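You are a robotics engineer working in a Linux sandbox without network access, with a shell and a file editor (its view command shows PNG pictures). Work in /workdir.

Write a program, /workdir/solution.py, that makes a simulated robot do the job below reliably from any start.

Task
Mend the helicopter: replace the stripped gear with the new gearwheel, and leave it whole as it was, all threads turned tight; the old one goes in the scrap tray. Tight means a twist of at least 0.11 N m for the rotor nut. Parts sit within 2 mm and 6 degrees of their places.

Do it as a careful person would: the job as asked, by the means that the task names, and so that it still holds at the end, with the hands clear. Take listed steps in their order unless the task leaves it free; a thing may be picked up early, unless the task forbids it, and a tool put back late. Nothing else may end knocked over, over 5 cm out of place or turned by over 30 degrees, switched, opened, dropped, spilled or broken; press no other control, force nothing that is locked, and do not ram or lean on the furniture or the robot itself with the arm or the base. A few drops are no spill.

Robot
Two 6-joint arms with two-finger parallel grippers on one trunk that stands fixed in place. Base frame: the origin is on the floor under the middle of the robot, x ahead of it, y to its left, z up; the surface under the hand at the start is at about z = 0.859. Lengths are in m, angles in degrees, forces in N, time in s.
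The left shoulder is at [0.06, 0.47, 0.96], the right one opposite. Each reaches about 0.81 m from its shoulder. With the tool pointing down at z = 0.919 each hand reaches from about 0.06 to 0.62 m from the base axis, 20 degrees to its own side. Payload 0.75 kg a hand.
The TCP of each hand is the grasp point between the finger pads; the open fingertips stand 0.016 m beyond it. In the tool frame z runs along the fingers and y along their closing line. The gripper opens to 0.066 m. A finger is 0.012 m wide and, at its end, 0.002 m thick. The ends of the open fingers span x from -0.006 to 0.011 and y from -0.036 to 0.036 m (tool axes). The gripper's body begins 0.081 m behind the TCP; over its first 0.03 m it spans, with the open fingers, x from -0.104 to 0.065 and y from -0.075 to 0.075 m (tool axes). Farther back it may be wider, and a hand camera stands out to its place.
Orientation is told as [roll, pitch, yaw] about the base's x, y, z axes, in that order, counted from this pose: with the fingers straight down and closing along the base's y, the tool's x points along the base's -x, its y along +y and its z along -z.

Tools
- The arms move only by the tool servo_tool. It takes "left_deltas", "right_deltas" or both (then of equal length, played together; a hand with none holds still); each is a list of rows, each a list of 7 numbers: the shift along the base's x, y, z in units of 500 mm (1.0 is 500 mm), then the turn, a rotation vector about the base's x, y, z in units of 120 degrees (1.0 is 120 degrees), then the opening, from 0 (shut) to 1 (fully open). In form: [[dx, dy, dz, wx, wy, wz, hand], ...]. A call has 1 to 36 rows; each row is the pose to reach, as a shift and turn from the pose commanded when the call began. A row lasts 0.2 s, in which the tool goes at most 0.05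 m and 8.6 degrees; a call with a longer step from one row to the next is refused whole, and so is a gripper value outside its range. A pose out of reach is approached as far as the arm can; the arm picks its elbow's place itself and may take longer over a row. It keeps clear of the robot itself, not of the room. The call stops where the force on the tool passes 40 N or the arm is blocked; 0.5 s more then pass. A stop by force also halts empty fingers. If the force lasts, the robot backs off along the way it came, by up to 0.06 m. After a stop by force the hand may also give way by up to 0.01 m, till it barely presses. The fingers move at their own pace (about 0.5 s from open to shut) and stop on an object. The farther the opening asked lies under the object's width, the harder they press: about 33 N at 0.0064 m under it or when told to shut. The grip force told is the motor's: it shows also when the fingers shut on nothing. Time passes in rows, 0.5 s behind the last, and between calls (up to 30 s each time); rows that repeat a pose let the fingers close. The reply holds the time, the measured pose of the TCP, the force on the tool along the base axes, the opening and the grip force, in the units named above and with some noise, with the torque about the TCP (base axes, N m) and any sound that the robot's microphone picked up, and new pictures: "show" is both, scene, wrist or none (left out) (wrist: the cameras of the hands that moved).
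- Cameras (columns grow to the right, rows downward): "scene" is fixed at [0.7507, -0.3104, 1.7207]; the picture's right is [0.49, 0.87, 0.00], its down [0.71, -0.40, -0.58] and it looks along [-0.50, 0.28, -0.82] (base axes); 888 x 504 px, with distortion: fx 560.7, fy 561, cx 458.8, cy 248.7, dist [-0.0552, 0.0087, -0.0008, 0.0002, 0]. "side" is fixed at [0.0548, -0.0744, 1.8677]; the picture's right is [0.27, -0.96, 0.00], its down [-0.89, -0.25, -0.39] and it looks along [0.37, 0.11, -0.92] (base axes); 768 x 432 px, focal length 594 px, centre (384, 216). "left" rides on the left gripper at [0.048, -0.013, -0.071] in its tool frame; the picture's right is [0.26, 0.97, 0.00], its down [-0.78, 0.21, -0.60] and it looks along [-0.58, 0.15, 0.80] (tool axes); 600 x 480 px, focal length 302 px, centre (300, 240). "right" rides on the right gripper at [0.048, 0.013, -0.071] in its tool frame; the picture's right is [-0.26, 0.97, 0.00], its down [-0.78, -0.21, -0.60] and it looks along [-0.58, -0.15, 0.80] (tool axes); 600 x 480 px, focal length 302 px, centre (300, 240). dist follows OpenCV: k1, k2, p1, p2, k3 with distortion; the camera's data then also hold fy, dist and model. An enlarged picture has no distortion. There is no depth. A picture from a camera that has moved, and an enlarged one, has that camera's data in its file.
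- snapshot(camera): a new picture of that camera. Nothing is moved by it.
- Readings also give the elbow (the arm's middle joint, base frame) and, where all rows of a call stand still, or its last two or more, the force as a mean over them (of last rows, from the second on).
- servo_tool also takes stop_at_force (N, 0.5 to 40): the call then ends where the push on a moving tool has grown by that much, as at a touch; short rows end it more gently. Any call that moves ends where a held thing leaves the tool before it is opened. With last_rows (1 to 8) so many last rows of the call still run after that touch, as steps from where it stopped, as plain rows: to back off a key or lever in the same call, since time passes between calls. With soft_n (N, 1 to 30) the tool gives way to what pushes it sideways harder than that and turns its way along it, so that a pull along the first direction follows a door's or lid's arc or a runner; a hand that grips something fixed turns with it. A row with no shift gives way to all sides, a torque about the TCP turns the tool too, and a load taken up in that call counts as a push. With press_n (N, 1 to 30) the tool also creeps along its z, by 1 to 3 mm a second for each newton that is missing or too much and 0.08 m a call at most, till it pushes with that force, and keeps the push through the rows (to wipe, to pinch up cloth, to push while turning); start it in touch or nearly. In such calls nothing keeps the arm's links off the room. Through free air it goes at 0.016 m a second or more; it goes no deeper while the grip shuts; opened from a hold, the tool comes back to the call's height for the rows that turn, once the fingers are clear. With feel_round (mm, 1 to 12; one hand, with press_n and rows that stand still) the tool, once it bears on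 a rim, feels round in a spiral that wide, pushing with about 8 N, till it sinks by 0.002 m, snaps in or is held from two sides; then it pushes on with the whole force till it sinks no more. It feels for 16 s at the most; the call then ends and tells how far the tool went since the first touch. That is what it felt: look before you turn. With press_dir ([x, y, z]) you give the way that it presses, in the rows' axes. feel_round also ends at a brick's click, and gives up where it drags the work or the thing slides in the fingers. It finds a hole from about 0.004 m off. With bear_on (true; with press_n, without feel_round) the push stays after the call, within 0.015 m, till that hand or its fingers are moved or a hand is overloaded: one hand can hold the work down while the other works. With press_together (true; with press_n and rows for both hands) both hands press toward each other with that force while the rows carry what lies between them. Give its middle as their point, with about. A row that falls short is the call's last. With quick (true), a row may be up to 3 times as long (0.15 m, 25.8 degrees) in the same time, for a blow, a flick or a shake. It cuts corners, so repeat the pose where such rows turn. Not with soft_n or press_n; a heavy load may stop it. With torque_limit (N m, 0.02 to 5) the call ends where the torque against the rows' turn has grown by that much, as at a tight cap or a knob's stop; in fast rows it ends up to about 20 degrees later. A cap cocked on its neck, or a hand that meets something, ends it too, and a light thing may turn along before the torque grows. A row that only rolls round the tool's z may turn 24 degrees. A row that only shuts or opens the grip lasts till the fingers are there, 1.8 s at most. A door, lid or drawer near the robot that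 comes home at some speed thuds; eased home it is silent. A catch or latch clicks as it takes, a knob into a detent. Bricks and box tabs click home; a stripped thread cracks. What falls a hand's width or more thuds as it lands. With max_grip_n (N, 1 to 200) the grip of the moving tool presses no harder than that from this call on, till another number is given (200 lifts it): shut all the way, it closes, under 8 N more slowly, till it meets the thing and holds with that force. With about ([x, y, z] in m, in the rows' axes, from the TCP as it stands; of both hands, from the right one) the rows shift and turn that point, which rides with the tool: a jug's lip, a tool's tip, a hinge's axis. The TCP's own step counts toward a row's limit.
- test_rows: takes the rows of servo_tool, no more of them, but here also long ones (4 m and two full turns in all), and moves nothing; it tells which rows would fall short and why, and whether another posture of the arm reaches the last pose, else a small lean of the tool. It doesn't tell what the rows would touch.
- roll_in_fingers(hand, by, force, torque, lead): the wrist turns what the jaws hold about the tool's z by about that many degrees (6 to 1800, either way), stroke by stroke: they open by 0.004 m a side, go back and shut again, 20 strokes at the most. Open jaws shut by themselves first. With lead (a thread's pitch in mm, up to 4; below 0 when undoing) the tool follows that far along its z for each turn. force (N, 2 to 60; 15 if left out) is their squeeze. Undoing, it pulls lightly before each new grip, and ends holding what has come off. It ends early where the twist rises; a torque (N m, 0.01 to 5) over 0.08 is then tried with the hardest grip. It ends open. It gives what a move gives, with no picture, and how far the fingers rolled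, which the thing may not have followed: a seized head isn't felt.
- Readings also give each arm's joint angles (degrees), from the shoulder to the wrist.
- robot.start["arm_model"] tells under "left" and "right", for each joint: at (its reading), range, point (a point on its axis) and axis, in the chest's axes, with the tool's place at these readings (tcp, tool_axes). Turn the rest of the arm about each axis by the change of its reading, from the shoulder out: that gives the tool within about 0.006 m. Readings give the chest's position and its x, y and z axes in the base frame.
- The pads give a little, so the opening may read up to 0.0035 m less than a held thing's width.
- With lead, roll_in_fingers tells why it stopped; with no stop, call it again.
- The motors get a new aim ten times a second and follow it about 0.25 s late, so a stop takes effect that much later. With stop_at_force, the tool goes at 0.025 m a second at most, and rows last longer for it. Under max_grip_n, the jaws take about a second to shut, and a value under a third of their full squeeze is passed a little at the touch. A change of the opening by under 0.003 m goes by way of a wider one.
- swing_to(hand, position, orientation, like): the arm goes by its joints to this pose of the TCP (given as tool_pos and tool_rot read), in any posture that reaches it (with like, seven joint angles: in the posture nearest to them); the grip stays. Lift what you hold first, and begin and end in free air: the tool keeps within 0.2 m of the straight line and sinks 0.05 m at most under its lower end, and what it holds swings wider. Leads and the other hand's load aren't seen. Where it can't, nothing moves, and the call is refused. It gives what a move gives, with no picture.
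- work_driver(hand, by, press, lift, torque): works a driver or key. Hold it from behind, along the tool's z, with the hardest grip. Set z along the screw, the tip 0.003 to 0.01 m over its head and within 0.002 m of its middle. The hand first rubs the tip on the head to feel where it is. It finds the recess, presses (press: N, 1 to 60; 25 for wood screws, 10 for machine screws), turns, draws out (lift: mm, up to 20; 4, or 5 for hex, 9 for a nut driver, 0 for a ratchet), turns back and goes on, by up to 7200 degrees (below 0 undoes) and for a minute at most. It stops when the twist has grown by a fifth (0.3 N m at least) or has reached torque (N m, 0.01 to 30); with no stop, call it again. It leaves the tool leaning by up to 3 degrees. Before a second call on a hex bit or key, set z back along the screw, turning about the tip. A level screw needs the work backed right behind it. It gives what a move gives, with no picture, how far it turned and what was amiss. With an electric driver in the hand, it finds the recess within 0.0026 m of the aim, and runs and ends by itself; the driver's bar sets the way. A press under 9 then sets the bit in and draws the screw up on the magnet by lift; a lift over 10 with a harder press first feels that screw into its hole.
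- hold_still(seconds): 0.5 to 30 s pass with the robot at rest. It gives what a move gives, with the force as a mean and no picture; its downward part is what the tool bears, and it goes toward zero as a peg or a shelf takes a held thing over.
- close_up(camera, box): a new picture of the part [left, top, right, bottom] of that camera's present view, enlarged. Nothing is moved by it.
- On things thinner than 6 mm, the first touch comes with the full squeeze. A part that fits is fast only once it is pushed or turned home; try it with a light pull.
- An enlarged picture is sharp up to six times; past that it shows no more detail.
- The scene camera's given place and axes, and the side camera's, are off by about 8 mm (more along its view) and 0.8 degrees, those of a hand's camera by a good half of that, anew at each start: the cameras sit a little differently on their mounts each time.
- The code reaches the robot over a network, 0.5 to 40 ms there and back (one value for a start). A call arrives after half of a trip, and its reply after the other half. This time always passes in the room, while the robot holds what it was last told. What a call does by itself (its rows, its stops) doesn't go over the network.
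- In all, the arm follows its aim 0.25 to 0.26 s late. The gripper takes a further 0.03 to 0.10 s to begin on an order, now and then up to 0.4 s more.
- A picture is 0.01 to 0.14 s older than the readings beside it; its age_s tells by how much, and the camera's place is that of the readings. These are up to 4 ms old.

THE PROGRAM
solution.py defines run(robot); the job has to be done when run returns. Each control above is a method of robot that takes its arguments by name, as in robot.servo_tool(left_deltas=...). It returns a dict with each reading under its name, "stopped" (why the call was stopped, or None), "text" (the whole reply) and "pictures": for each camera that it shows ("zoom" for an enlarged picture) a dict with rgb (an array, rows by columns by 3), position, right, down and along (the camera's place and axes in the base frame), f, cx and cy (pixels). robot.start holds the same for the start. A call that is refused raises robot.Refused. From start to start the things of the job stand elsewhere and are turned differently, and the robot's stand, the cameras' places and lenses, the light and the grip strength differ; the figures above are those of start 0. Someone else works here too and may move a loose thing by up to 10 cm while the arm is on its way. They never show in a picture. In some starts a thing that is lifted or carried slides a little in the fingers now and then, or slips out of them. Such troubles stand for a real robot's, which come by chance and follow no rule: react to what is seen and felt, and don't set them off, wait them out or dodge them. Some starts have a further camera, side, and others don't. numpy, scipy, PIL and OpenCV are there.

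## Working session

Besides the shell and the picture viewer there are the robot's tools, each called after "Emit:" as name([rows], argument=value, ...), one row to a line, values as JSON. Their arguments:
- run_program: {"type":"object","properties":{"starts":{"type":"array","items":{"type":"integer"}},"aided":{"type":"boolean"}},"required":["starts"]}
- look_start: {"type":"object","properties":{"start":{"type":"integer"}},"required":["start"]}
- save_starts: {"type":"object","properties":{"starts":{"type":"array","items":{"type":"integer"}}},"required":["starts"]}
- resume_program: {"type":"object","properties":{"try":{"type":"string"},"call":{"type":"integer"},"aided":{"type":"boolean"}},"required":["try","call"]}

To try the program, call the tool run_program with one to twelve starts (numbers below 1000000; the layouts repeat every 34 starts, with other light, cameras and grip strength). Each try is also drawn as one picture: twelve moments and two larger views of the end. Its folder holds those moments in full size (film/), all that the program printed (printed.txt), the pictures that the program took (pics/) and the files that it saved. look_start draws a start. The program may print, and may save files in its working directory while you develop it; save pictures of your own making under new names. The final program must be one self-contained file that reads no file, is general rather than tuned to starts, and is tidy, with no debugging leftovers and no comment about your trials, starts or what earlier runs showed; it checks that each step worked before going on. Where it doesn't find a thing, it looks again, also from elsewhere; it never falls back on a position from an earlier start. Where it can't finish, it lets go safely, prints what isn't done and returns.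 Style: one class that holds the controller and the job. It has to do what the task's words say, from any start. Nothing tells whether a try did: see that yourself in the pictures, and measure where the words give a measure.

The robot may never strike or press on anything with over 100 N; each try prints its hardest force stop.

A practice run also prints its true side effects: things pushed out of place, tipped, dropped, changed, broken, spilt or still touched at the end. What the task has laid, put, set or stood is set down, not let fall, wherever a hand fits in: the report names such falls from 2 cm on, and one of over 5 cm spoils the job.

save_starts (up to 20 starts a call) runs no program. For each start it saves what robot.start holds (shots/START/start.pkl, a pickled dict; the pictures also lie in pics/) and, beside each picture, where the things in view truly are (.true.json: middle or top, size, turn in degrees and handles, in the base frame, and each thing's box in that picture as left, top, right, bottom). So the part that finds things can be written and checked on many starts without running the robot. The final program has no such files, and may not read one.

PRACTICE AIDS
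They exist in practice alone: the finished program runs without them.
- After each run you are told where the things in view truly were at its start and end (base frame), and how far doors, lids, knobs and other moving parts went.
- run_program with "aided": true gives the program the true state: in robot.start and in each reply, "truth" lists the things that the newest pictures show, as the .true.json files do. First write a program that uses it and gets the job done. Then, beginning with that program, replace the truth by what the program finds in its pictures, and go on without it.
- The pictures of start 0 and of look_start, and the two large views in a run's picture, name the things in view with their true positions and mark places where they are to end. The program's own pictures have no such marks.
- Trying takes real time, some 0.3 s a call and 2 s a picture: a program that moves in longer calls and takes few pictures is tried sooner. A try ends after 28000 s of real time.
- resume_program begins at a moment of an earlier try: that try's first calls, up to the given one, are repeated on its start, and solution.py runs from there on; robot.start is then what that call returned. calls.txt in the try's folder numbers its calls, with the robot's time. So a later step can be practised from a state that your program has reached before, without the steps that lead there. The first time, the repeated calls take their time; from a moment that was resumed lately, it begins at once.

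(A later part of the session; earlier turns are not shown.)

```bash
cd /workdir && for s in 19 4; do echo == $s; grep -E "RAMP|TEXT|STOP|shut" runs/019_start$s/trace.txt | cut -d' ' -f3- | tr -d ','; done; grep -B8 -A12 STOPPED runs/014_start31/trace.txt | cut -c1-160
```

```text
== 19
open lag 0.48 -0.115 [-0.12 -0.1 -0.1 -0.14] [-90.0 -90.0 -90.0] rel 0.0 Fz 0.3 w 40.9 z 137.9
open lag 0.78 -0.085 [-0.07 -0.08 -0.1 -0.09] [-90.0 -90.0 -90.0] rel 0.0 Fz -0.7 w 40.9 z 137.5
open lag 0.69 -0.093 [-0.11 -0.1 -0.09 -0.07] [-90.0 -90.0 -90.0] rel 0.0 Fz 0.3 w 40.9 z 137.5
open lag -0.52 0.088 [0.08 0.1 0.09 0.08] [-90.0 -90.0 -90.0] rel 0.0 Fz -1.9 w 40.9 z 137.6
open lag -0.42 0.098 [0.1 0.08 0.11 0.1] [-90.0 -90.0 -90.0] rel 0.0 Fz 0.0 w 40.9 z 137.9
open lag -0.33 0.105 [0.12 0.1 0.12 0.08] [-90.0 -90.0 -90.0] rel 0.0 Fz -1.6 w 40.9 z 138.2
 shut tip [ -1.39   0.58 138.2 ] yaw -12.9 tilt 0.1 F [1.9 -1.4 4.6] Tz 0.1 w 24.2 g 28.0 
undo lag 0.40 -0.122 [-0.12 -0.12 -0.12 -0.13] [-78.0 -90.0 -90.0] rel 12.0 Fz 12.5 w 23.3 z 136.2
undo lag 0.40 -0.128 [-0.14 -0.16 -0.1 -0.11] [-74.0 -90.0 -90.0] rel 16.0 Fz 12.1 w 23.3 z 136.1
undo lag 0.30 -0.117 [-0.13 -0.11 -0.12 -0.11] [-70.0 -90.0 -90.0] rel 20.0 Fz 10.9 w 23.3 z 136.1
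undo lag 0.29 -0.125 [-0.15 -0.09 -0.13 -0.13] [-65.0 -90.0 -90.0] rel 25.0 Fz 10.4 w 23.3 z 136.1
undo lag 0.21 -0.115 [-0.09 -0.13 -0.13 -0.11] [-61.0 -90.0 -90.0] rel 29.0 Fz 16.1 w 23.3 z 136.0
undo lag 0.41 -0.095 [-0.13 -0.09 -0.07 -0.09] [-58.0 -89.0 -90.0] rel 32.0 Fz 12.1 w 23.3 z 136.0
undo lag 0.50 -0.110 [-0.09 -0.13 -0.11 -0.11] [-54.0 -89.0 -90.0] rel 36.0 Fz 13.0 w 23.3 z 136.0
undo lag 0.71 -0.128 [-0.13 -0.12 -0.11 -0.15] [-50.0 -89.0 -90.0] rel 40.0 Fz 10.9 w 23.3 z 135.9
undo lag 0.31 -0.135 [-0.19 -0.14 -0.12 -0.09] [-45.0 -89.0 -90.0] rel 45.0 Fz 11.6 w 23.3 z 136.0
undo lag 0.51 -0.120 [-0.12 -0.12 -0.12 -0.12] [-41.0 -89.0 -90.0] rel 49.0 Fz 12.8 w 23.3 z 135.8
undo lag 0.42 -0.110 [-0.08 -0.11 -0.16 -0.09] [-37.0 -89.0 -90.0] rel 53.0 Fz 14.3 w 23.3 z 135.8
undo lag 0.32 -0.103 [-0.1 -0.1 -0.09 -0.12] [-33.0 -89.0 -90.0] rel 57.0 Fz 14.7 w 23.3 z 135.7
undo lag 0.22 -0.090 [-0.1 -0.08 -0.1 -0.08] [-29.0 -89.0 -90.0] rel 61.0 Fz 13.2 w 23.3 z 135.7
undo lag 0.33 -0.092 [-0.12 -0.09 -0.1 -0.06] [-25.0 -89.0 -90.0] rel 65.0 Fz 15.1 w 23.3 z 135.7
 shut tip [ -0.84  -2.57 136.3 ] yaw 57.1 tilt 0.1 F [3.2 -2.1 0.5] Tz -0.08 w 24.4 g 28.6 
tight lag -0.52 0.115 [0.16 0.1 0.1 0.1] [-14.0 -89.0 -90.0] rel 76.0 Fz 17.2 w 23.3 z 132.1
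tight lag -0.63 0.113 [0.15 0.12 0.11 0.07] [-19.0 -89.0 -90.0] rel 71.0 Fz 15.6 w 23.3 z 132.0
tight lag -0.34 0.098 [0.07 0.09 0.11 0.12] [-24.0 -89.0 -90.0] rel 66.0 Fz 16.3 w 23.3 z 131.6
tight lag -0.25 0.122 [0.13 0.13 0.11 0.12] [-30.0 -89.0 -90.0] rel 60.0 Fz 12.5 w 23.3 z 131.4
tight lag -0.45 0.107 [0.12 0.1 0.13 0.08] [-34.0 -89.0 -90.0] rel 56.0 Fz 15.2 w 23.3 z 131.3
tight lag -0.16 0.117 [0.13 0.11 0.12 0.11] [-40.0 -89.0 -90.0] rel 50.0 Fz 14.9 w 23.3 z 131.1
tight lag -0.36 0.122 [0.14 0.11 0.11 0.13] [-45.0 -89.0 -90.0] rel 45.0 Fz 17.3 w 23.1 z 130.9
tight lag -0.57 0.135 [0.14 0.16 0.12 0.12] [-49.0 -89.0 -90.0] rel 41.0 Fz 15.0 w 23.0 z 130.7
tight lag -0.47 0.113 [0.11 0.15 0.12 0.07] [-55.0 -89.0 -90.0] rel 35.0 Fz 16.6 w 23.0 z 130.4
tight lag -0.27 0.030 [0.06 0.03 0.02 0.01] [-60.0 -89.0 -90.0] rel 30.0 Fz 15.3 w 23.0 z 130.3
tight lag -0.27 0.098 [0.12 0.09 0.09 0.09] [-65.0 -90.0 -90.0] rel 25.0 Fz 15.6 w 23.0 z 130.3
tight lag -0.07 0.065 [0.12 0.05 0.04 0.05] [-70.0 -90.0 -90.0] rel 20.0 Fz 15.0 w 23.0 z 130.2
tight lag -0.37 0.133 [0.15 0.12 0.13 0.13] [-75.0 -90.0 -90.0] rel 15.0 Fz 12.3 w 23.0 z 130.3
tight lag -0.37 0.150 [0.17 0.16 0.16 0.11] [-80.0 -90.0 -90.0] rel 10.0 Fz 14.9 w 23.0 z 130.2
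tight lag -0.56 0.158 [0.2 0.17 0.11 0.15] [-84.0 -91.0 -90.0] rel 6.0 Fz 15.3 w 23.0 z 130.1
tight lag -0.45 0.195 [0.21 0.2 0.2 0.17] [-90.0 -93.0 -90.0] rel 0.0 Fz 13.0 w 23.0 z 130.1
tight lag -0.35 0.173 [0.19 0.16 0.2 0.14] [-95.0 -94.0 -90.0] rel -5.0 Fz 16.5 w 23.0 z 130.0
tight lag -0.44 0.200 [0.24 0.2 0.2 0.16] [-100.0 -94.0 -90.0] rel -10.0 Fz 15.4 w 23.0 z 130.0
tight lag -0.43 0.160 [0.17 0.15 0.16 0.16] [-105.0 -94.0 -90.0] rel -15.0 Fz 12.9 w 23.0 z 130.0
tight lag -0.33 0.160 [0.15 0.17 0.16 0.16] [-110.0 -94.0 -90.0] rel -20.0 Fz 15.0 w 23.0 z 130.0
tight lag -0.12 0.107 [0.13 0.14 0.1 0.06] [-115.0 -94.0 -90.0] rel -25.0 Fz 12.1 w 23.0 z 129.9
tight lag -0.21 0.163 [0.18 0.17 0.15 0.15] [-120.0 -94.0 -90.0] rel -30.0 Fz 16.9 w 23.0 z 129.9
tight lag -0.20 0.158 [0.21 0.15 0.13 0.14] [-125.0 -94.0 -90.0] rel -35.0 Fz 16.3 w 23.0 z 129.9
tight lag -0.30 0.155 [0.19 0.16 0.12 0.15] [-129.0 -94.0 -90.0] rel -39.0 Fz 12.7 w 23.0 z 129.7
tight lag -0.50 0.292 [0.4 0.31 0.21 0.25] [-130.0 -95.0 -91.0] rel -39.0 Fz 12.9 w 23.6 z 128.7
tight lag -0.60 0.265 [0.35 0.24 0.25 0.22] [-133.0 -97.0 -92.0] rel -41.0 Fz 11.7 w 22.4 z 126.9
tight lag -0.70 0.283 [0.38 0.28 0.24 0.23] [-138.0 -100.0 -96.0] rel -42.0 Fz 12.0 w 22.2 z 127.1
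tight lag -0.51 0.297 [0.41 0.3 0.24 0.24] [-143.0 -104.0 -100.0] rel -43.0 Fz 11.8 w 22.2 z 126.9
tight lag -0.51 0.285 [0.4 0.27 0.24 0.23] [-148.0 -108.0 -104.0] rel -44.0 Fz 12.5 w 22.2 z 126.7
tight lag -0.62 0.310 [0.42 0.32 0.25 0.25] [-153.0 -112.0 -108.0] rel -45.0 Fz 11.1 w 22.1 z 126.5
== 4
open lag 0.48 -0.068 [-0.05 -0.08 -0.07 -0.07] [-90.0 -90.0 -90.0] rel 0.0 Fz 0.9 w 41.0 z 138.2
open lag 0.37 -0.083 [-0.1 -0.08 -0.07 -0.08] [-90.0 -90.0 -90.0] rel 0.0 Fz 1.3 w 41.0 z 138.2
open lag 0.07 -0.070 [-0.06 -0.07 -0.07 -0.08] [-90.0 -90.0 -90.0] rel 0.0 Fz 2.0 w 41.0 z 138.1
open lag -0.63 0.102 [0.12 0.11 0.09 0.09] [-90.0 -90.0 -90.0] rel 0.0 Fz 2.1 w 41.0 z 137.8
open lag -0.43 0.082 [0.08 0.08 0.08 0.09] [-90.0 -90.0 -90.0] rel 0.0 Fz 1.6 w 41.0 z 137.9
open lag -0.33 0.073 [0.06 0.09 0.07 0.07] [-90.0 -90.0 -90.0] rel 0.0 Fz -0.1 w 41.0 z 138.3
 shut tip [ -3.57   1.47 138.01] yaw 2.2 tilt 0.4 F [5.5 -3.0 1.6] Tz 0.16 w 24.9 g 21.8 
undo lag -0.11 -0.033 [-0.03 -0.03 -0.05 -0.02] [-91.0 -90.0 -90.0] rel -1.0 Fz 12.4 w 24.2 z 134.2
undo lag 0.39 -0.075 [-0.12 -0.06 -0.08 -0.04] [-91.0 -90.0 -90.0] rel -1.0 Fz 10.2 w 24.1 z 133.9
undo lag 0.29 -0.050 [-0.07 -0.06 -0.01 -0.06] [-91.0 -90.0 -90.0] rel -1.0 Fz 11.2 w 23.7 z 133.1
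undo lag 0.49 -0.052 [-0.07 -0.03 -0.09 -0.02] [-91.0 -90.0 -90.0] rel -1.0 Fz 13.6 w 23.1 z 132.3
undo lag 0.19 -0.072 [-0.11 -0.08 -0.06 -0.04] [-89.0 -90.0 -90.0] rel 1.0 Fz 10.5 w 23.2 z 131.6
undo lag 0.39 -0.112 [-0.15 -0.1 -0.09 -0.11] [-86.0 -90.0 -90.0] rel 4.0 Fz 10.3 w 23.2 z 131.5
undo lag 0.50 -0.105 [-0.14 -0.1 -0.1 -0.08] [-82.0 -90.0 -90.0] rel 8.0 Fz 10.2 w 23.2 z 131.4
undo lag 0.50 -0.112 [-0.13 -0.11 -0.11 -0.1] [-78.0 -90.0 -90.0] rel 12.0 Fz 10.9 w 23.2 z 131.4
undo lag 0.30 -0.107 [-0.09 -0.14 -0.12 -0.08] [-74.0 -90.0 -90.0] rel 16.0 Fz 7.6 w 23.2 z 131.0
undo lag 0.40 -0.103 [-0.08 -0.14 -0.09 -0.1] [-70.0 -90.0 -90.0] rel 20.0 Fz 10.9 w 23.2 z 131.0
undo lag 0.51 -0.100 [-0.12 -0.09 -0.09 -0.1] [-66.0 -90.0 -90.0] rel 24.0 Fz 10.2 w 23.2 z 130.8
undo lag 0.30 -0.120 [-0.1 -0.13 -0.13 -0.12] [-62.0 -90.0 -90.0] rel 28.0 Fz 7.5 w 23.2 z 130.8
undo lag 0.71 -0.122 [-0.13 -0.12 -0.11 -0.13] [-59.0 -90.0 -90.0] rel 31.0 Fz 10.4 w 23.2 z 130.8
undo lag 0.32 -0.090 [-0.09 -0.09 -0.07 -0.11] [-54.0 -90.0 -90.0] rel 36.0 Fz 13.0 w 23.2 z 130.6
 shut tip [ -0.25  -3.64 135.34] yaw 72.2 tilt 0.3 F [2.2 -2.4 6.3] Tz 0.05 w 23.9 g 22.1 
tight lag -0.25 0.122 [0.12 0.15 0.09 0.13] [-45.0 -89.0 -90.0] rel 45.0 Fz 15.1 w 23.1 z 129.8
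tight lag -0.27 0.110 [0.14 0.09 0.11 0.1] [-50.0 -89.0 -90.0] rel 40.0 Fz 11.6 w 23.1 z 127.2
tight lag -0.48 0.115 [0.11 0.14 0.11 0.1] [-55.0 -93.0 -90.0] rel 35.0 Fz 13.0 w 23.1 z 127.1
tight lag -0.38 0.147 [0.16 0.15 0.12 0.16] [-60.0 -98.0 -90.0] rel 30.0 Fz 13.7 w 23.1 z 127.0
tight lag -0.28 0.133 [0.18 0.12 0.12 0.11] [-65.0 -103.0 -90.0] rel 25.0 Fz 13.1 w 23.1 z 126.9
tight lag -0.39 0.133 [0.17 0.14 0.13 0.09] [-70.0 -110.0 -90.0] rel 20.0 Fz 13.3 w 22.1 z 126.3
tight lag -0.59 0.155 [0.17 0.16 0.13 0.16] [-74.0 -115.0 -90.0] rel 16.0 Fz 15.9 w 22.1 z 126.2
tight lag -0.79 0.227 [0.24 0.23 0.23 0.21] [-79.0 -119.0 -90.0] rel 11.0 Fz 11.2 w 22.1 z 126.2
tight lag -0.69 0.253 [0.31 0.25 0.24 0.21] [-84.0 -123.0 -90.0] rel 6.0 Fz 14.1 w 22.1 z 126.1
tight lag -0.59 0.297 [0.32 0.3 0.27 0.3] [-89.0 -128.0 -90.0] rel 1.0 Fz 14.8 w 21.7 z 126.0
tight lag -0.69 0.300 [0.35 0.29 0.27 0.29] [-94.0 -133.0 -90.0] rel -4.0 Fz 13.0 w 21.7 z 125.9
tight lag -0.99 0.297 [0.34 0.29 0.31 0.25] [-99.0 -138.0 -90.0] rel -9.0 Fz 11.0 w 21.7 z 125.8
tight lag -0.79 0.302 [0.35 0.29 0.27 0.3] [-104.0 -143.0 -90.0] rel -14.0 Fz 12.2 w 21.7 z 125.7
tight lag -0.98 0.335 [0.41 0.32 0.31 0.3] [-109.0 -147.0 -90.0] rel -19.0 Fz 12.1 w 21.7 z 125.6
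tight lag -0.88 0.340 [0.36 0.34 0.34 0.32] [-114.0 -152.0 -90.0] rel -24.0 Fz 10.3 w 21.7 z 125.6
tight lag -1.07 0.375 [0.41 0.41 0.34 0.34] [-119.0 -157.0 -92.0] rel -27.0 Fz 10.1 w 21.7 z 125.5
tight lag -1.07 0.373 [0.4 0.37 0.39 0.33] [-124.0 -162.0 -94.0] rel -30.0 Fz 9.3 w 21.7 z 125.5
tight lag -1.16 0.383 [0.42 0.38 0.36 0.37] [-129.0 -167.0 -96.0] rel -33.0 Fz 9.6 w 21.7 z 125.6
tight lag -1.16 0.392 [0.42 0.4 0.39 0.36] [-134.0 -171.0 -99.0] rel -35.0 Fz 14.0 w 21.7 z 125.4
tight lag -1.36 0.372 [0.41 0.38 0.36 0.34] [-139.0 -176.0 -101.0] rel -38.0 Fz 9.9 w 21.6 z 125.3
tight lag -1.16 0.388 [0.42 0.4 0.39 0.34] [-144.0 179.0 -104.0] rel -40.0 Fz 11.7 w 21.6 z 125.1
tight lag -1.16 0.393 [0.45 0.4 0.38 0.34] [-149.0 175.0 -108.0] rel -41.0 Fz 9.3 w 21.6 z 124.6
169   see#33 swashplate in helicopter True [0.46, 0.46] [ 0.  -0.  83.6] h -0.4 t 0.2 [0.494, 0.22, 0.961] -89.0 0
174   settle True 4 [ 0.8  0.3 -1. ]
175   shut tip [ 2.    0.31 86.24] yaw -89.8 tilt 0.3 F [2.5, -0.9, 4.2] Tz -0.08 w 32.9 g 22.6 
176   push miss [ 0.1  0.9 -1. ] foot [ 2.1  1.  90.6] h -0.2 tip [ 2.1   1.28 93.26] yaw -89.7 tilt 0.5 F [0.2, -0.4, -4.5] Tz -0.09 w 32.9 g 23.3 
177   push miss [-0.1  0.6  0.3] foot [  1.9   0.6 149.3] h -0.6 tip [  1.92   0.98 151.92] yaw -90.0 tilt 0.3 F [-11.5, 5.7, -5.5] Tz 0.03 w 32.9 g 22.3 
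178   see#34 swashplate in left True [0.55] [ 2.2 -0.  18.6] h -90.6 t 178.9 [0.496, 0.22, 1.027] -89.0 1
178   see#34 helicopter in None True [0.47] [495.6 218.  868.4] h 0.7 t 0.0 [0.498, 0.143, 0.938] -89.0 0
179 spot ('left', 'swashplate') [-80. 129.] 91
181 STOPPED stopped in row 6 (left hand): the held thing left the tool; the commanded pose is now the measured one
181 TEXT ['heard: thud']
182 MISHAP lay_aside swashplate the swashplate slipped out of the fingers
183 grip ('left', 'swashplate') (-90, 0)
186   see#36 swashplate in None True [0.61] [414.  348.9 868. ] h 98.1 t 0.0 [0.414, 0.352, 0.877] 10.0 0
188   see#37 swashplate in None True [0.56] [414.8 349.  867.8] h 99.1 t 0.0 [0.414, 0.352, 0.877] 10.0 0
189   settle True 0 [-0.2 -0.6 -0.9]
190   shut tip [-79.66 132.8    0.74] yaw 9.8 tilt 0.2 F [-1.2, 0.6, 2.3] Tz -0.06 w 33.1 g 23.2 
191   push miss [0.3 0.6 0.1] foot [-79.3 133.3   7.5] h 98.7 tip [-79.31 133.32   8.84] yaw 10.0 tilt 0.1 F [-0.3, 0.0, -4.9] Tz -0.04 w 33.1 g 22.9 
192   push miss [ 0.6 -0.1  1.4] foot [-79.1 132.7  30.8] h 98.3 tip [-79.09 132.73  32.17] yaw 9.6 tilt 0.4 F [0.5, 0.5, -5.0] Tz 0.06 w 33.1 g 22.4 
193   see#38 swashplate in left True [0.54] [ 3.2  0.2 17.6] h -89.9 t 179.3 [0.414, 0.352, 0.909] 10.0 1
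194 spot ('left', 'swashplate') [-80. 129.] 91
197   see#40 swashplate in left True [0.56] [ 3.3  0.2 17.5] h -89.7 t 179.4 [0.416, 0.348, 0.892] 1.0 0
```

```bash
cd /workdir && ls -la . src my && wc -l src/*.py && cat my/build.sh && cat src/a_geometry.py
```

```text
.:
total 36
drwxr-xr-x  8 agent agent 4096 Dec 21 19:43 .
drwxr-xr-x 22 root  root  4096 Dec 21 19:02 ..
drwxr-xr-x  3 agent agent 4096 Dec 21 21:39 my
drwxr-xr-x  2 agent agent 4096 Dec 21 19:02 pics
drwxr-xr-x 31 agent agent 4096 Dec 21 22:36 runs
drwxr-xr-x 42 agent agent 4096 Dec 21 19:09 shots
-rw-r--r--  1 agent agent 1148 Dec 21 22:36 solution.py
drwxr-xr-x  2 agent agent 4096 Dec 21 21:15 src
drwxr-xr-x  3 agent agent 4096 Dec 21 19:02 start0

my:
total 178432
drwxr-xr-x 3 agent agent     4096 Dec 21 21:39 .
drwxr-xr-x 8 agent agent     4096 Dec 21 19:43 ..
-rw-r--r-- 1 agent agent    13495 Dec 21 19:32 F1.pkl
-rw-r--r-- 1 agent agent 90081703 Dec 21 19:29 G0.pkl
-rw-r--r-- 1 agent agent 90864687 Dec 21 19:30 G1.pkl
drwxr-xr-x 2 agent agent     4096 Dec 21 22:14 __pycache__
-rw-r--r-- 1 agent agent     2713 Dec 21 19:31 ba.py
-rw-r--r-- 1 agent agent     2376 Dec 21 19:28 ba0.py
-rw-r--r-- 1 agent agent      873 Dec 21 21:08 baretest.py
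-rw-r--r-- 1 agent agent     2719 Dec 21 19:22 base.py
-rw-r--r-- 1 agent agent       50 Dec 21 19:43 build.sh
-rw-r--r-- 1 agent agent    65918 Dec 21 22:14 core.py
-rw-r--r-- 1 agent agent     6939 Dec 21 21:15 dev.py
-rw-r--r-- 1 agent agent     7427 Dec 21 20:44 dims.py
-rw-r--r-- 1 agent agent     2927 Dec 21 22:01 dry.py
-rw-r--r-- 1 agent agent     2834 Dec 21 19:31 fing0.py
-rw-r--r-- 1 agent agent     1025 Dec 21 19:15 kin.py
-rw-r--r-- 1 agent agent  1504892 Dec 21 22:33 m.png
-rw-r--r-- 1 agent agent     2035 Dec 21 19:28 model0.py
-rw-r--r-- 1 agent agent      587 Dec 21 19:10 mont.py
-rw-r--r-- 1 agent agent     1206 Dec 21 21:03 mstat.py
-rw-r--r-- 1 agent agent     1002 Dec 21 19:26 ortho.py
-rw-r--r-- 1 agent agent      876 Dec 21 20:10 plot.py
-rw-r--r-- 1 agent agent      944 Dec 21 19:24 pm.py
-rw-r--r-- 1 agent agent    55328 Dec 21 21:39 sag.npy
-rw-r--r-- 1 agent agent     1929 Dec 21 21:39 sagfit.py
-rw-r--r-- 1 agent agent      998 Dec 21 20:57 scantest.py
-rw-r--r-- 1 agent agent     1523 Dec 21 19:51 stiff.py
-rw-r--r-- 1 agent agent      713 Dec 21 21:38 tips.py
-rw-r--r-- 1 agent agent      860 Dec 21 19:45 top.py
-rw-r--r-- 1 agent agent     6594 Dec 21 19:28 vis.py

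src:
total 92
drwxr-xr-x 2 agent agent  4096 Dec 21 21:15 .
drwxr-xr-x 8 agent agent  4096 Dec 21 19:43 ..
-rw-r--r-- 1 agent agent  5241 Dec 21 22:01 a_geometry.py
-rw-r--r-- 1 agent agent  3190 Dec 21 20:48 b_shapes.py
-rw-r--r-- 1 agent agent  6961 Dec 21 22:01 c_models.py
-rw-r--r-- 1 agent agent  3559 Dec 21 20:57 d_pictures.py
-rw-r--r-- 1 agent agent 12944 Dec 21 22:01 e_class.py
-rw-r--r-- 1 agent agent  8904 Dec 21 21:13 f_finding.py
-rw-r--r-- 1 agent agent  8560 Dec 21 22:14 g_moving.py
-rw-r--r-- 1 agent agent 11069 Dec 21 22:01 h_handling.py
-rw-r--r-- 1 agent agent  5490 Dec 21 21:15 i_job.py
  158 src/a_geometry.py
   86 src/b_shapes.py
  125 src/c_models.py
   73 src/d_pictures.py
  253 src/e_class.py
  163 src/f_finding.py
  167 src/g_moving.py
  212 src/h_handling.py
  130 src/i_job.py
 1367 total
cd /workdir/src && cat [a-z]_*.py > ../my/core.py
"""Replace the stripped main gear of a model helicopter.

Lengths are in mm and angles in radians, except where a name says degrees.
"""
from types import SimpleNamespace

import cv2
import numpy as np
from numpy.linalg import inv, norm, solve
from scipy.spatial import ConvexHull
from scipy.spatial.transform import Rotation


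# ---------------------------------------------------------------- poses

DOWN = np.diag([-1.0, 1.0, -1.0])


def unit(v):
    return v / np.maximum(norm(v, axis=-1, keepdims=True), 1e-12)


def turn(vector):
    return cv2.Rodrigues(np.array(vector, float))[0]


def frame(place=(0, 0, 0), axes=np.eye(3)):
    pose = np.eye(4)
    pose[:3, :3], pose[:3, 3] = axes, place
    return pose


def upright(place=(0, 0, 0), degrees=0.0):
    return frame(place, turn([0, 0, np.radians(degrees)]))


def pointing_down(place, degrees=0.0, lean=0.0):
    """A tool pose; lean tips the fingers the way that the hand camera looks."""
    return upright(place, degrees) @ frame(axes=turn([0, -np.radians(lean), 0]) @ DOWN)


def carry(pose, points):
    return np.asarray(points, float) @ pose[:3, :3].T + pose[:3, 3]


def twist(step):
    return frame(step[:3], turn(step[3:]))


def gap(goal, pose):
    """Shift and rotation vector, along the base axes, from pose to goal."""
    rotation = Rotation.from_matrix(goal[:3, :3] @ pose[:3, :3].T)
    return np.r_[goal[:3, 3] - pose[:3, 3], rotation.as_rotvec()]


def moved(pose, step):
    return frame(pose[:3, 3] + step[:3], turn(step[3:]) @ pose[:3, :3])


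def raised(pose, height):
    return frame((0, 0, height)) @ pose


def adjoint(pose):
    axes = pose[:3, :3]
    return np.block([[axes, np.cross(pose[:3, 3], axes.T).T], [np.zeros((3, 3)), axes]])


def polar(radius, degrees):
    return carry(upright(degrees=degrees), (radius, 0, 0))


def heading(pose):
    return np.degrees(np.arctan2(-pose[0, 1], pose[1, 1]))


def tilt(pose):
    return np.degrees(np.arccos(np.clip(pose[2, 2], -1, 1)))


def wrap(degrees, period=360.0):
    return (degrees + period / 2) % period - period / 2


def spread(mm, degrees):
    return np.r_[np.broadcast_to(mm, 3), np.radians(np.broadcast_to(degrees, 3))]


# ---------------------------------------------------------------- arms

JOINTS = [0, 1, 3, 4, 5, 6]
STIFFNESS = np.array([43.0, 265.0, 227.0, 10.0, 37.0, 10.4])  # N m a radian


def make_arm(start, side):
    model = start["arm_model"][side]
    chest = frame(np.array(start["chest position"]) * 1e3, np.array(start["chest axes"]).T)
    axes = Rotation.from_matrix(np.array(model["tool_axes"]).T).as_matrix()
    points = carry(chest, np.array(model["point"])[JOINTS] * 1e3)
    home = chest @ frame(np.array(model["tcp"]) * 1e3, axes)
    shoulder, elbow, wrist = points[[1, 2, 4]]
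    return SimpleNamespace(
        at=np.radians(model["at"])[JOINTS], points=points, home=home,
        axes=unit(np.array(model["axis"])[JOINTS] @ chest[:3, :3].T),
        shoulder=shoulder, span=0.989 * (norm(elbow - shoulder) + norm(wrist - elbow)),
        hand=norm(home[:3, 3] - wrist), joints=None, aim=None, width=None, opening=1.0,
        offset=np.zeros(6), trim=np.zeros(6), way=np.zeros(6), astray=False)


def forward(arm, joints):
    """The tool's pose, and each joint's screw about the base origin."""
    pose, axes, points = np.eye(4), [], []
    for axis, point, angle in zip(arm.axes, arm.points, joints - arm.at):
        axes.append(pose[:3, :3] @ axis)
        points.append(carry(pose, point))
        rotation = turn(axis * angle)
        pose = pose @ frame(point - rotation @ point, rotation)
    return pose @ arm.home, np.hstack([np.cross(points, axes), axes]).T


def backward(arm, goal, joints):
    """The joint angles, near the given ones, that come closest to the goal."""
    scale = np.array([1, 1, 1, 200, 200, 200.0])
    for _ in range(40):
        pose, screws = forward(arm, joints)
        error = gap(goal, pose) * scale
        if np.abs(error).max() < 0.005:
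            break
        slope = adjoint(frame(-pose[:3, 3])) @ screws * scale[:, None]
        step = solve(slope.T @ slope + 4 * np.eye(6), slope.T @ error)
        joints = joints + step * min(1, 0.3 / np.abs(step).max())
        joints[2] = max(joints[2], np.radians(8))
    return joints


def aim_for(arm, joints):
    """The pose to command so that, for all their sag and friction, the joints read these angles."""
    wrist = carry(forward(arm, joints)[0], (0, 0, -arm.hand))
    lever = norm((wrist - arm.shoulder)[:2]) / 400
    sag = np.radians([0.04, 1.25 * lever - 0.36, 0.6, 0, 0, 0]) + arm.trim
    friction = np.radians([0.22, 0.12 + 0.55 * lever, 0.5, 0.18, 0.2, 0.38])
    return forward(arm, joints - sag + friction * arm.way)[0]


def azimuth(arm, place):
    x, y = place[:2] - arm.shoulder[:2]
    return np.degrees(np.arctan2(y, x))


def wrist_roll(arm, pose):
    """Degrees by which a tool pose is turned out of the arm's own plane."""
    return wrap(heading(pose) - azimuth(arm, pose[:3, 3]))


def headroom(arm, pose):
    """How far the tool could rise from a pose before the arm is stretched out."""
    wrist = carry(pose, (0, 0, -arm.hand)) - arm.shoulder
    return np.sqrt(max(arm.span ** 2 - wrist[:2] @ wrist[:2], 0)) - wrist[2]
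```

```bash
cd /workdir && cat src/b_shapes.py src/c_models.py
```

```text
# ---------------------------------------------------------------- shapes

def piece(points=(), along=(0, 0, 1), bulge=0.0, solids=()):
    """Samples of visible edges, and the convex solids that hide what lies behind them.

    A sample with a bulge lies on the axis of a round rod and stands for its outline.
    """
    points = np.array(points, float).reshape(-1, 3)
    return SimpleNamespace(
        points=points, along=unit(np.broadcast_to(np.array(along, float), points.shape)),
        bulge=np.broadcast_to(bulge, len(points)), solids=list(solids))


def join(*pieces):
    return piece(np.vstack([p.points for p in pieces]), np.vstack([p.along for p in pieces]),
                 np.concatenate([p.bulge for p in pieces]), sum((p.solids for p in pieces), []))


def line(a, b, count, bulge=0.0):
    a, b = np.array(a, float), np.array(b, float)
    return piece(a + (np.arange(count)[:, None] + 0.5) / count * (b - a), b - a, bulge)


def path(corners, count):
    return join(*(line(a, b, count) for a, b in zip(corners, corners[1:])))


def rod(a, b, radius, count):
    return join(line(a, b, count, radius), line(a, b, count, -radius))


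def ring(z, radius, count, x=0.0, y=0.0):
    angle = (np.arange(count) + 0.5) * 2 * np.pi / count
    c, s = np.cos(angle), np.sin(angle)
    return piece(np.c_[x + radius * c, y + radius * s, z + 0 * c], np.c_[-s, c, 0 * c])


def ball(centre, radius):
    return join(*(rod(centre - way, centre + way, radius, 1) for way in 0.1 * np.eye(3)[:2]))


def solid(corners):
    corners = np.array(corners, float)
    faces = ConvexHull(corners).equations
    faces = faces[np.unique(faces.round(4), axis=0, return_index=True)[1]]
    return piece(solids=[SimpleNamespace(corners=corners, faces=faces)])


def box(xs, ys, zs):
    return solid([(x, y, z) for x in xs for y in ys for z in zs])


def drum(low, high, radius, x=0.0, y=0.0):
    return solid(np.vstack([ring(z, radius, 16, x, y).points for z in (low, high)]))


def disc(low, high, radius, count):
    return join(ring(low, radius, count), ring(high, radius, count), drum(low, high, radius))


def bulk(shape):
    """Points that together span the shape."""
    return np.vstack([shape.points] + [body.corners for body in shape.solids])


def outline(shape, eye):
    sight = eye - shape.points
    sight -= shape.along * (sight * shape.along).sum(1, keepdims=True)
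    near = np.clip(np.abs(shape.bulge) / np.maximum(norm(sight, axis=1), 1e-6), 0, 1)
    sight = unit(sight)
    aside = np.cross(shape.along, sight) * (shape.bulge * np.sqrt(1 - near ** 2))[:, None]
    return shape.points + aside + sight * (np.abs(shape.bulge) * near)[:, None]


def hidden(shape, points, eye, skin):
    """Which points lie behind the shape's solids, shrunk by skin."""
    result = np.zeros(len(points), bool)
    for faces in (body.faces for body in shape.solids):
        slope = (eye - points) @ faces[:, :3].T
        slope[np.abs(slope) < 1e-9] = 1e-9
        cross = -(points @ faces[:, :3].T + faces[:, 3] + skin) / slope
        enter = np.where(slope < 0, cross, 0).max(1, initial=0)
        result |= enter < np.where(slope > 0, cross, 1).min(1, initial=1)
    return result


MAST_TOP, PIN_TOP, THREAD_TOP, THREAD_FOOT, TRAY_FLOOR = 141.0, 80.0, 137.5, 132.0, 4.0


def finger_shape(side):
    """One finger in the tool's axes, its pad at y = 0."""
    far, near, back = (-1.14, 0, 16), (8.7, 0, 16), (8.7, side * 1.7, 16)
    far_root, back_root = (-15.1, side * 3.8, -24), (16.8, side * 19.2, -24)
    return join(
        line(far, near, 6), line(far, far_root, 14), line(back, back_root, 14),
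        solid([far, near, back, (-1.14, side * 1.7, 16), far_root, back_root,
               (16.8, side * 3.8, -24), (-15.1, side * 19.2, -24)]),
        solid([(x, side * y, -24) for x in (-15.1, 16.8) for y in (3.8, 19.2)]
              + [(x, side * y, -60) for x in (-20, 22) for y in (4, 34)]))


def body_shape():
    """The airframe: the origin is on the bench under the mast, the nose along +y."""
    canopy = [(0, 62, 64), (10, 62, 61), (18, 62, 53), (20, 62, 43), (10, 62, 25), (0, 80, 64),
              (12, 80, 60), (22, 80, 43), (10, 80, 22), (12, 115, 38), (0, 131, 33)]
    flank = [(62, 21), (62, 52), (-64, 52), (-64, 36), (-40, 21)]
    pieces = [
        rod((0, -70, 42.2), (0, -240, 42.2), 4.1, 16), box((-16, 4), (-280, -235), (15, 90)),
        rod((0, 0, 54), (0, 0, 131), 2.95, 12), ring(MAST_TOP, 2, 8), drum(52, MAST_TOP, 2.8),
        line((-13.8, -63.9, 52), (13.8, -63.9, 52), 5), ring(60, 4.2, 10, 0, 37),
        solid([(x, y, z) for x in (-14, 14) for y, z in flank]),
        solid([(s * x, y, z) for s in (1, -1) for x, y, z in canopy])]
    for s in (1, -1):
        pieces += [
            rod((s * 40, -55, 2.5), (s * 40, 68, 2.5), 2.5, 14),
            line((s * 13.8, -63.9, 52), (s * 13.8, 60, 52), 14),
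            line((s * 13.8, -40, 20.7), (s * 13.8, 60, 20.7), 10),
            line((s * 13.8, -63.9, 36), (s * 13.8, -40, 20.7), 3),
            rod((0, s * 52, 54), (0, s * 52, 68), 4.5, 3), drum(52, 70, 4.5, 0, s * 52),
            ring(70, 4.5, 10, 0, s * 52), ring(PIN_TOP, 2.2, 6, 0, s * 52),
            path([(s * x, 62.5, z) for x, z in [(0, 64.4), (10.4, 61.4), (18.2, 52.8), (20.5, 43)]], 3),
            path([(s * x, 80, z) for x, z in [(0, 63.7), (10.9, 60.7), (19, 52)]], 3)]
        for y in (-32.3, 45.6):
            pieces += [rod((s * 17, y, 22.2), (s * 29, y, 19.9), 2, 2),
                       rod((s * 31, y, 19), (s * 38, y, 10.3), 2, 2)]
    return join(*pieces)


def gear_shape():
    holes = [ring(7.2, 4.45, 8, x, y) for x, y, _ in ring(0, 20.4, 6).points]
    return join(ring(0, 31.7, 30), ring(7.2, 31.7, 30), drum(0, 7.2, 30.5),
                disc(7.2, 17, 9.9, 16), ring(17, 3.3, 8), *holes)


def bridge_shape():
    pieces = [box((-10, 10), (-58, 58), (0, 4.8)), disc(4.8, 14, 10, 16), ring(14, 3.35, 8)]
    for s in (1, -1):
        pieces += [line((s * 10, -54, z), (s * 10, 54, z), 14) for z in (0, 4.8)]
        pieces += [path([(x, s * y, 4.8) for x, y in [(-10, 56.2), (-6.2, 60.1), (6.2, 60.1), (10, 56.2)]], 2),
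                   ring(4.8, 2.8, 6, 0, s * 52.1)]
    return join(*pieces)


def swashplate_shape():
    links = [ball(centre, 2.2) for centre in ring(6.8, 20.9, 6).points[::2]]
    return join(disc(2.4, 10.8, 16.8, 24), ring(16, 13, 20), drum(12.5, 16, 13),
                ring(18, 8, 14), drum(16, 18, 8), ring(18, 3.35, 8), *links)


def head_shape():
    blade = [(6.5, 34), (-4, 34), (-15.5, 60), (-15.5, 168), (0, 176), (6.5, 172)]
    pieces = [rod((0, 0, 1), (0, 0, 16), 8.9, 4), disc(0, 30, 8.9, 16), ring(30, 3.35, 8)]
    for s in (1, -1):
        grip = [(4.7, 10), (4.7, 35.7), (-4.7, 35.7), (-4.7, 10)]
        paddle = [(53.9, 9.35), (77.8, 9.35), (77.8, -9.35), (53.9, -9.35), (53.9, 9.35)]
        pieces += [
            path([(x, s * y, 26.1) for x, y in grip], 4), box((-4.7, 4.7), (s * 5, s * 35.7), (18, 26.1)),
            path([(s * x, y, 9.4) for x, y in paddle], 4), box((s * 54, s * 78), (-9.4, 9.4), (6.8, 9.4)),
            solid([(s * x, s * y, z) for z in (21, 23) for x, y in blade])]
        pieces += [line((x, s * 10, 18), (x, s * 34, 18), 4) for x in (4.7, -4.7)]
        pieces += [line((s * x, s * 62, 22.2), (s * x, s * 160, 22.2), 10) for x in (6.5, -15.45)]
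        pieces += [line((s * 6.5, s * y, 23.2), (-s * 15.45, s * y, 23.2), 4) for y in (150.6, 160.8)]
    return join(*pieces)


def nut_shape():
    return join(disc(4.6, 13, 12.65, 24), ring(13, 3.4, 10), rod((0, 0, 5), (0, 0, 12), 12.65, 2))


def tray_shape():
    wall = join(line((55, -44, 26), (55, 44, 26), 10), line((52, -44, 26), (52, 44, 26), 10),
                line((55, -44, 0), (55, 44, 0), 6))
    quarters = [upright(degrees=degrees) for degrees in (0, 90, 180, 270)]
    corners = box((52, 55), (-52, 52), (0, 26)).solids[0].corners
    return join(*(join(piece(carry(q, wall.points), carry(q, wall.along)), solid(carry(q, corners)))
                  for q in quarters))


def hand_boxes(width):
    """The gripper and its camera in the tool's axes: x from, x to, half breadth, lowest z."""
    return [(-4, 11, width / 2 + 4, 16), (-15, 17, width / 2 + 19, 0), (-20, 22, width / 2 + 34, -24),
            (-30, 30, 75, -76), (-104, 65, 50, -81), (25, 88, 42, -52)]


def thing(shape, colour, paint, period, **more):
    """paint: points that show the colour; period: degrees of turn after which it looks the same."""
    return SimpleNamespace(shape=shape, bulk=bulk(shape), colour=colour, paint=paint, period=period, **more)


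# seat: the height of a part's foot on the mast; grip: that of the fingertips over its foot;
# across: its width there; square: the jaws must close along its x; leans: how the hand may lean.
THINGS = {
    "helicopter": thing(body_shape(), "yellow", line((-9, 71, 63), (9, 71, 63), 5).points, 360),
    "scrap tray": thing(tray_shape(), "red", ring(26, 25, 8).points, 90),
    "old gear": thing(gear_shape(), "yellow", ring(7.2, 13.5, 12).points, 60,
                      seat=52, grip=9.5, across=20, square=False, leans=(18,)),
    "new gear": thing(gear_shape(), "plain", ring(7.2, 13.5, 12).points, 60,
                      seat=52, grip=9.5, across=20, square=False, leans=(0, 10, 20, 30)),
    "bridge": thing(bridge_shape(), "plain", line((0, -48, 5), (0, 48, 5), 8).points, 180,
                    seat=70, grip=2.5, across=20, square=True, leans=(0, 10, 20)),
    "swashplate": thing(swashplate_shape(), "blue", ring(10.8, 15.3, 12).points, 120,
                        seat=84, grip=3.5, across=33.6, square=True, leans=(0, 10, 20)),
    "rotor head": thing(head_shape(), "blue", [(0, y, 26.1) for y in (-25, -20, -15, 15, 20, 25)], 180,
                        seat=102, grip=14, across=18, square=True, leans=(0, 10)),
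    "nut": thing(nut_shape(), "red", ring(13, 8, 8).points, 20,
                 seat=132, grip=5.5, across=25, square=False, leans=(0,)),
}
SHAPES = {name: about.shape for name, about in THINGS.items()}
SHAPES.update({f"{side} finger {s}": finger_shape(s) for side in ("left", "right") for s in (1, -1)})
FINGERTIP = np.array([3.0, 0.0, 16.0])
```

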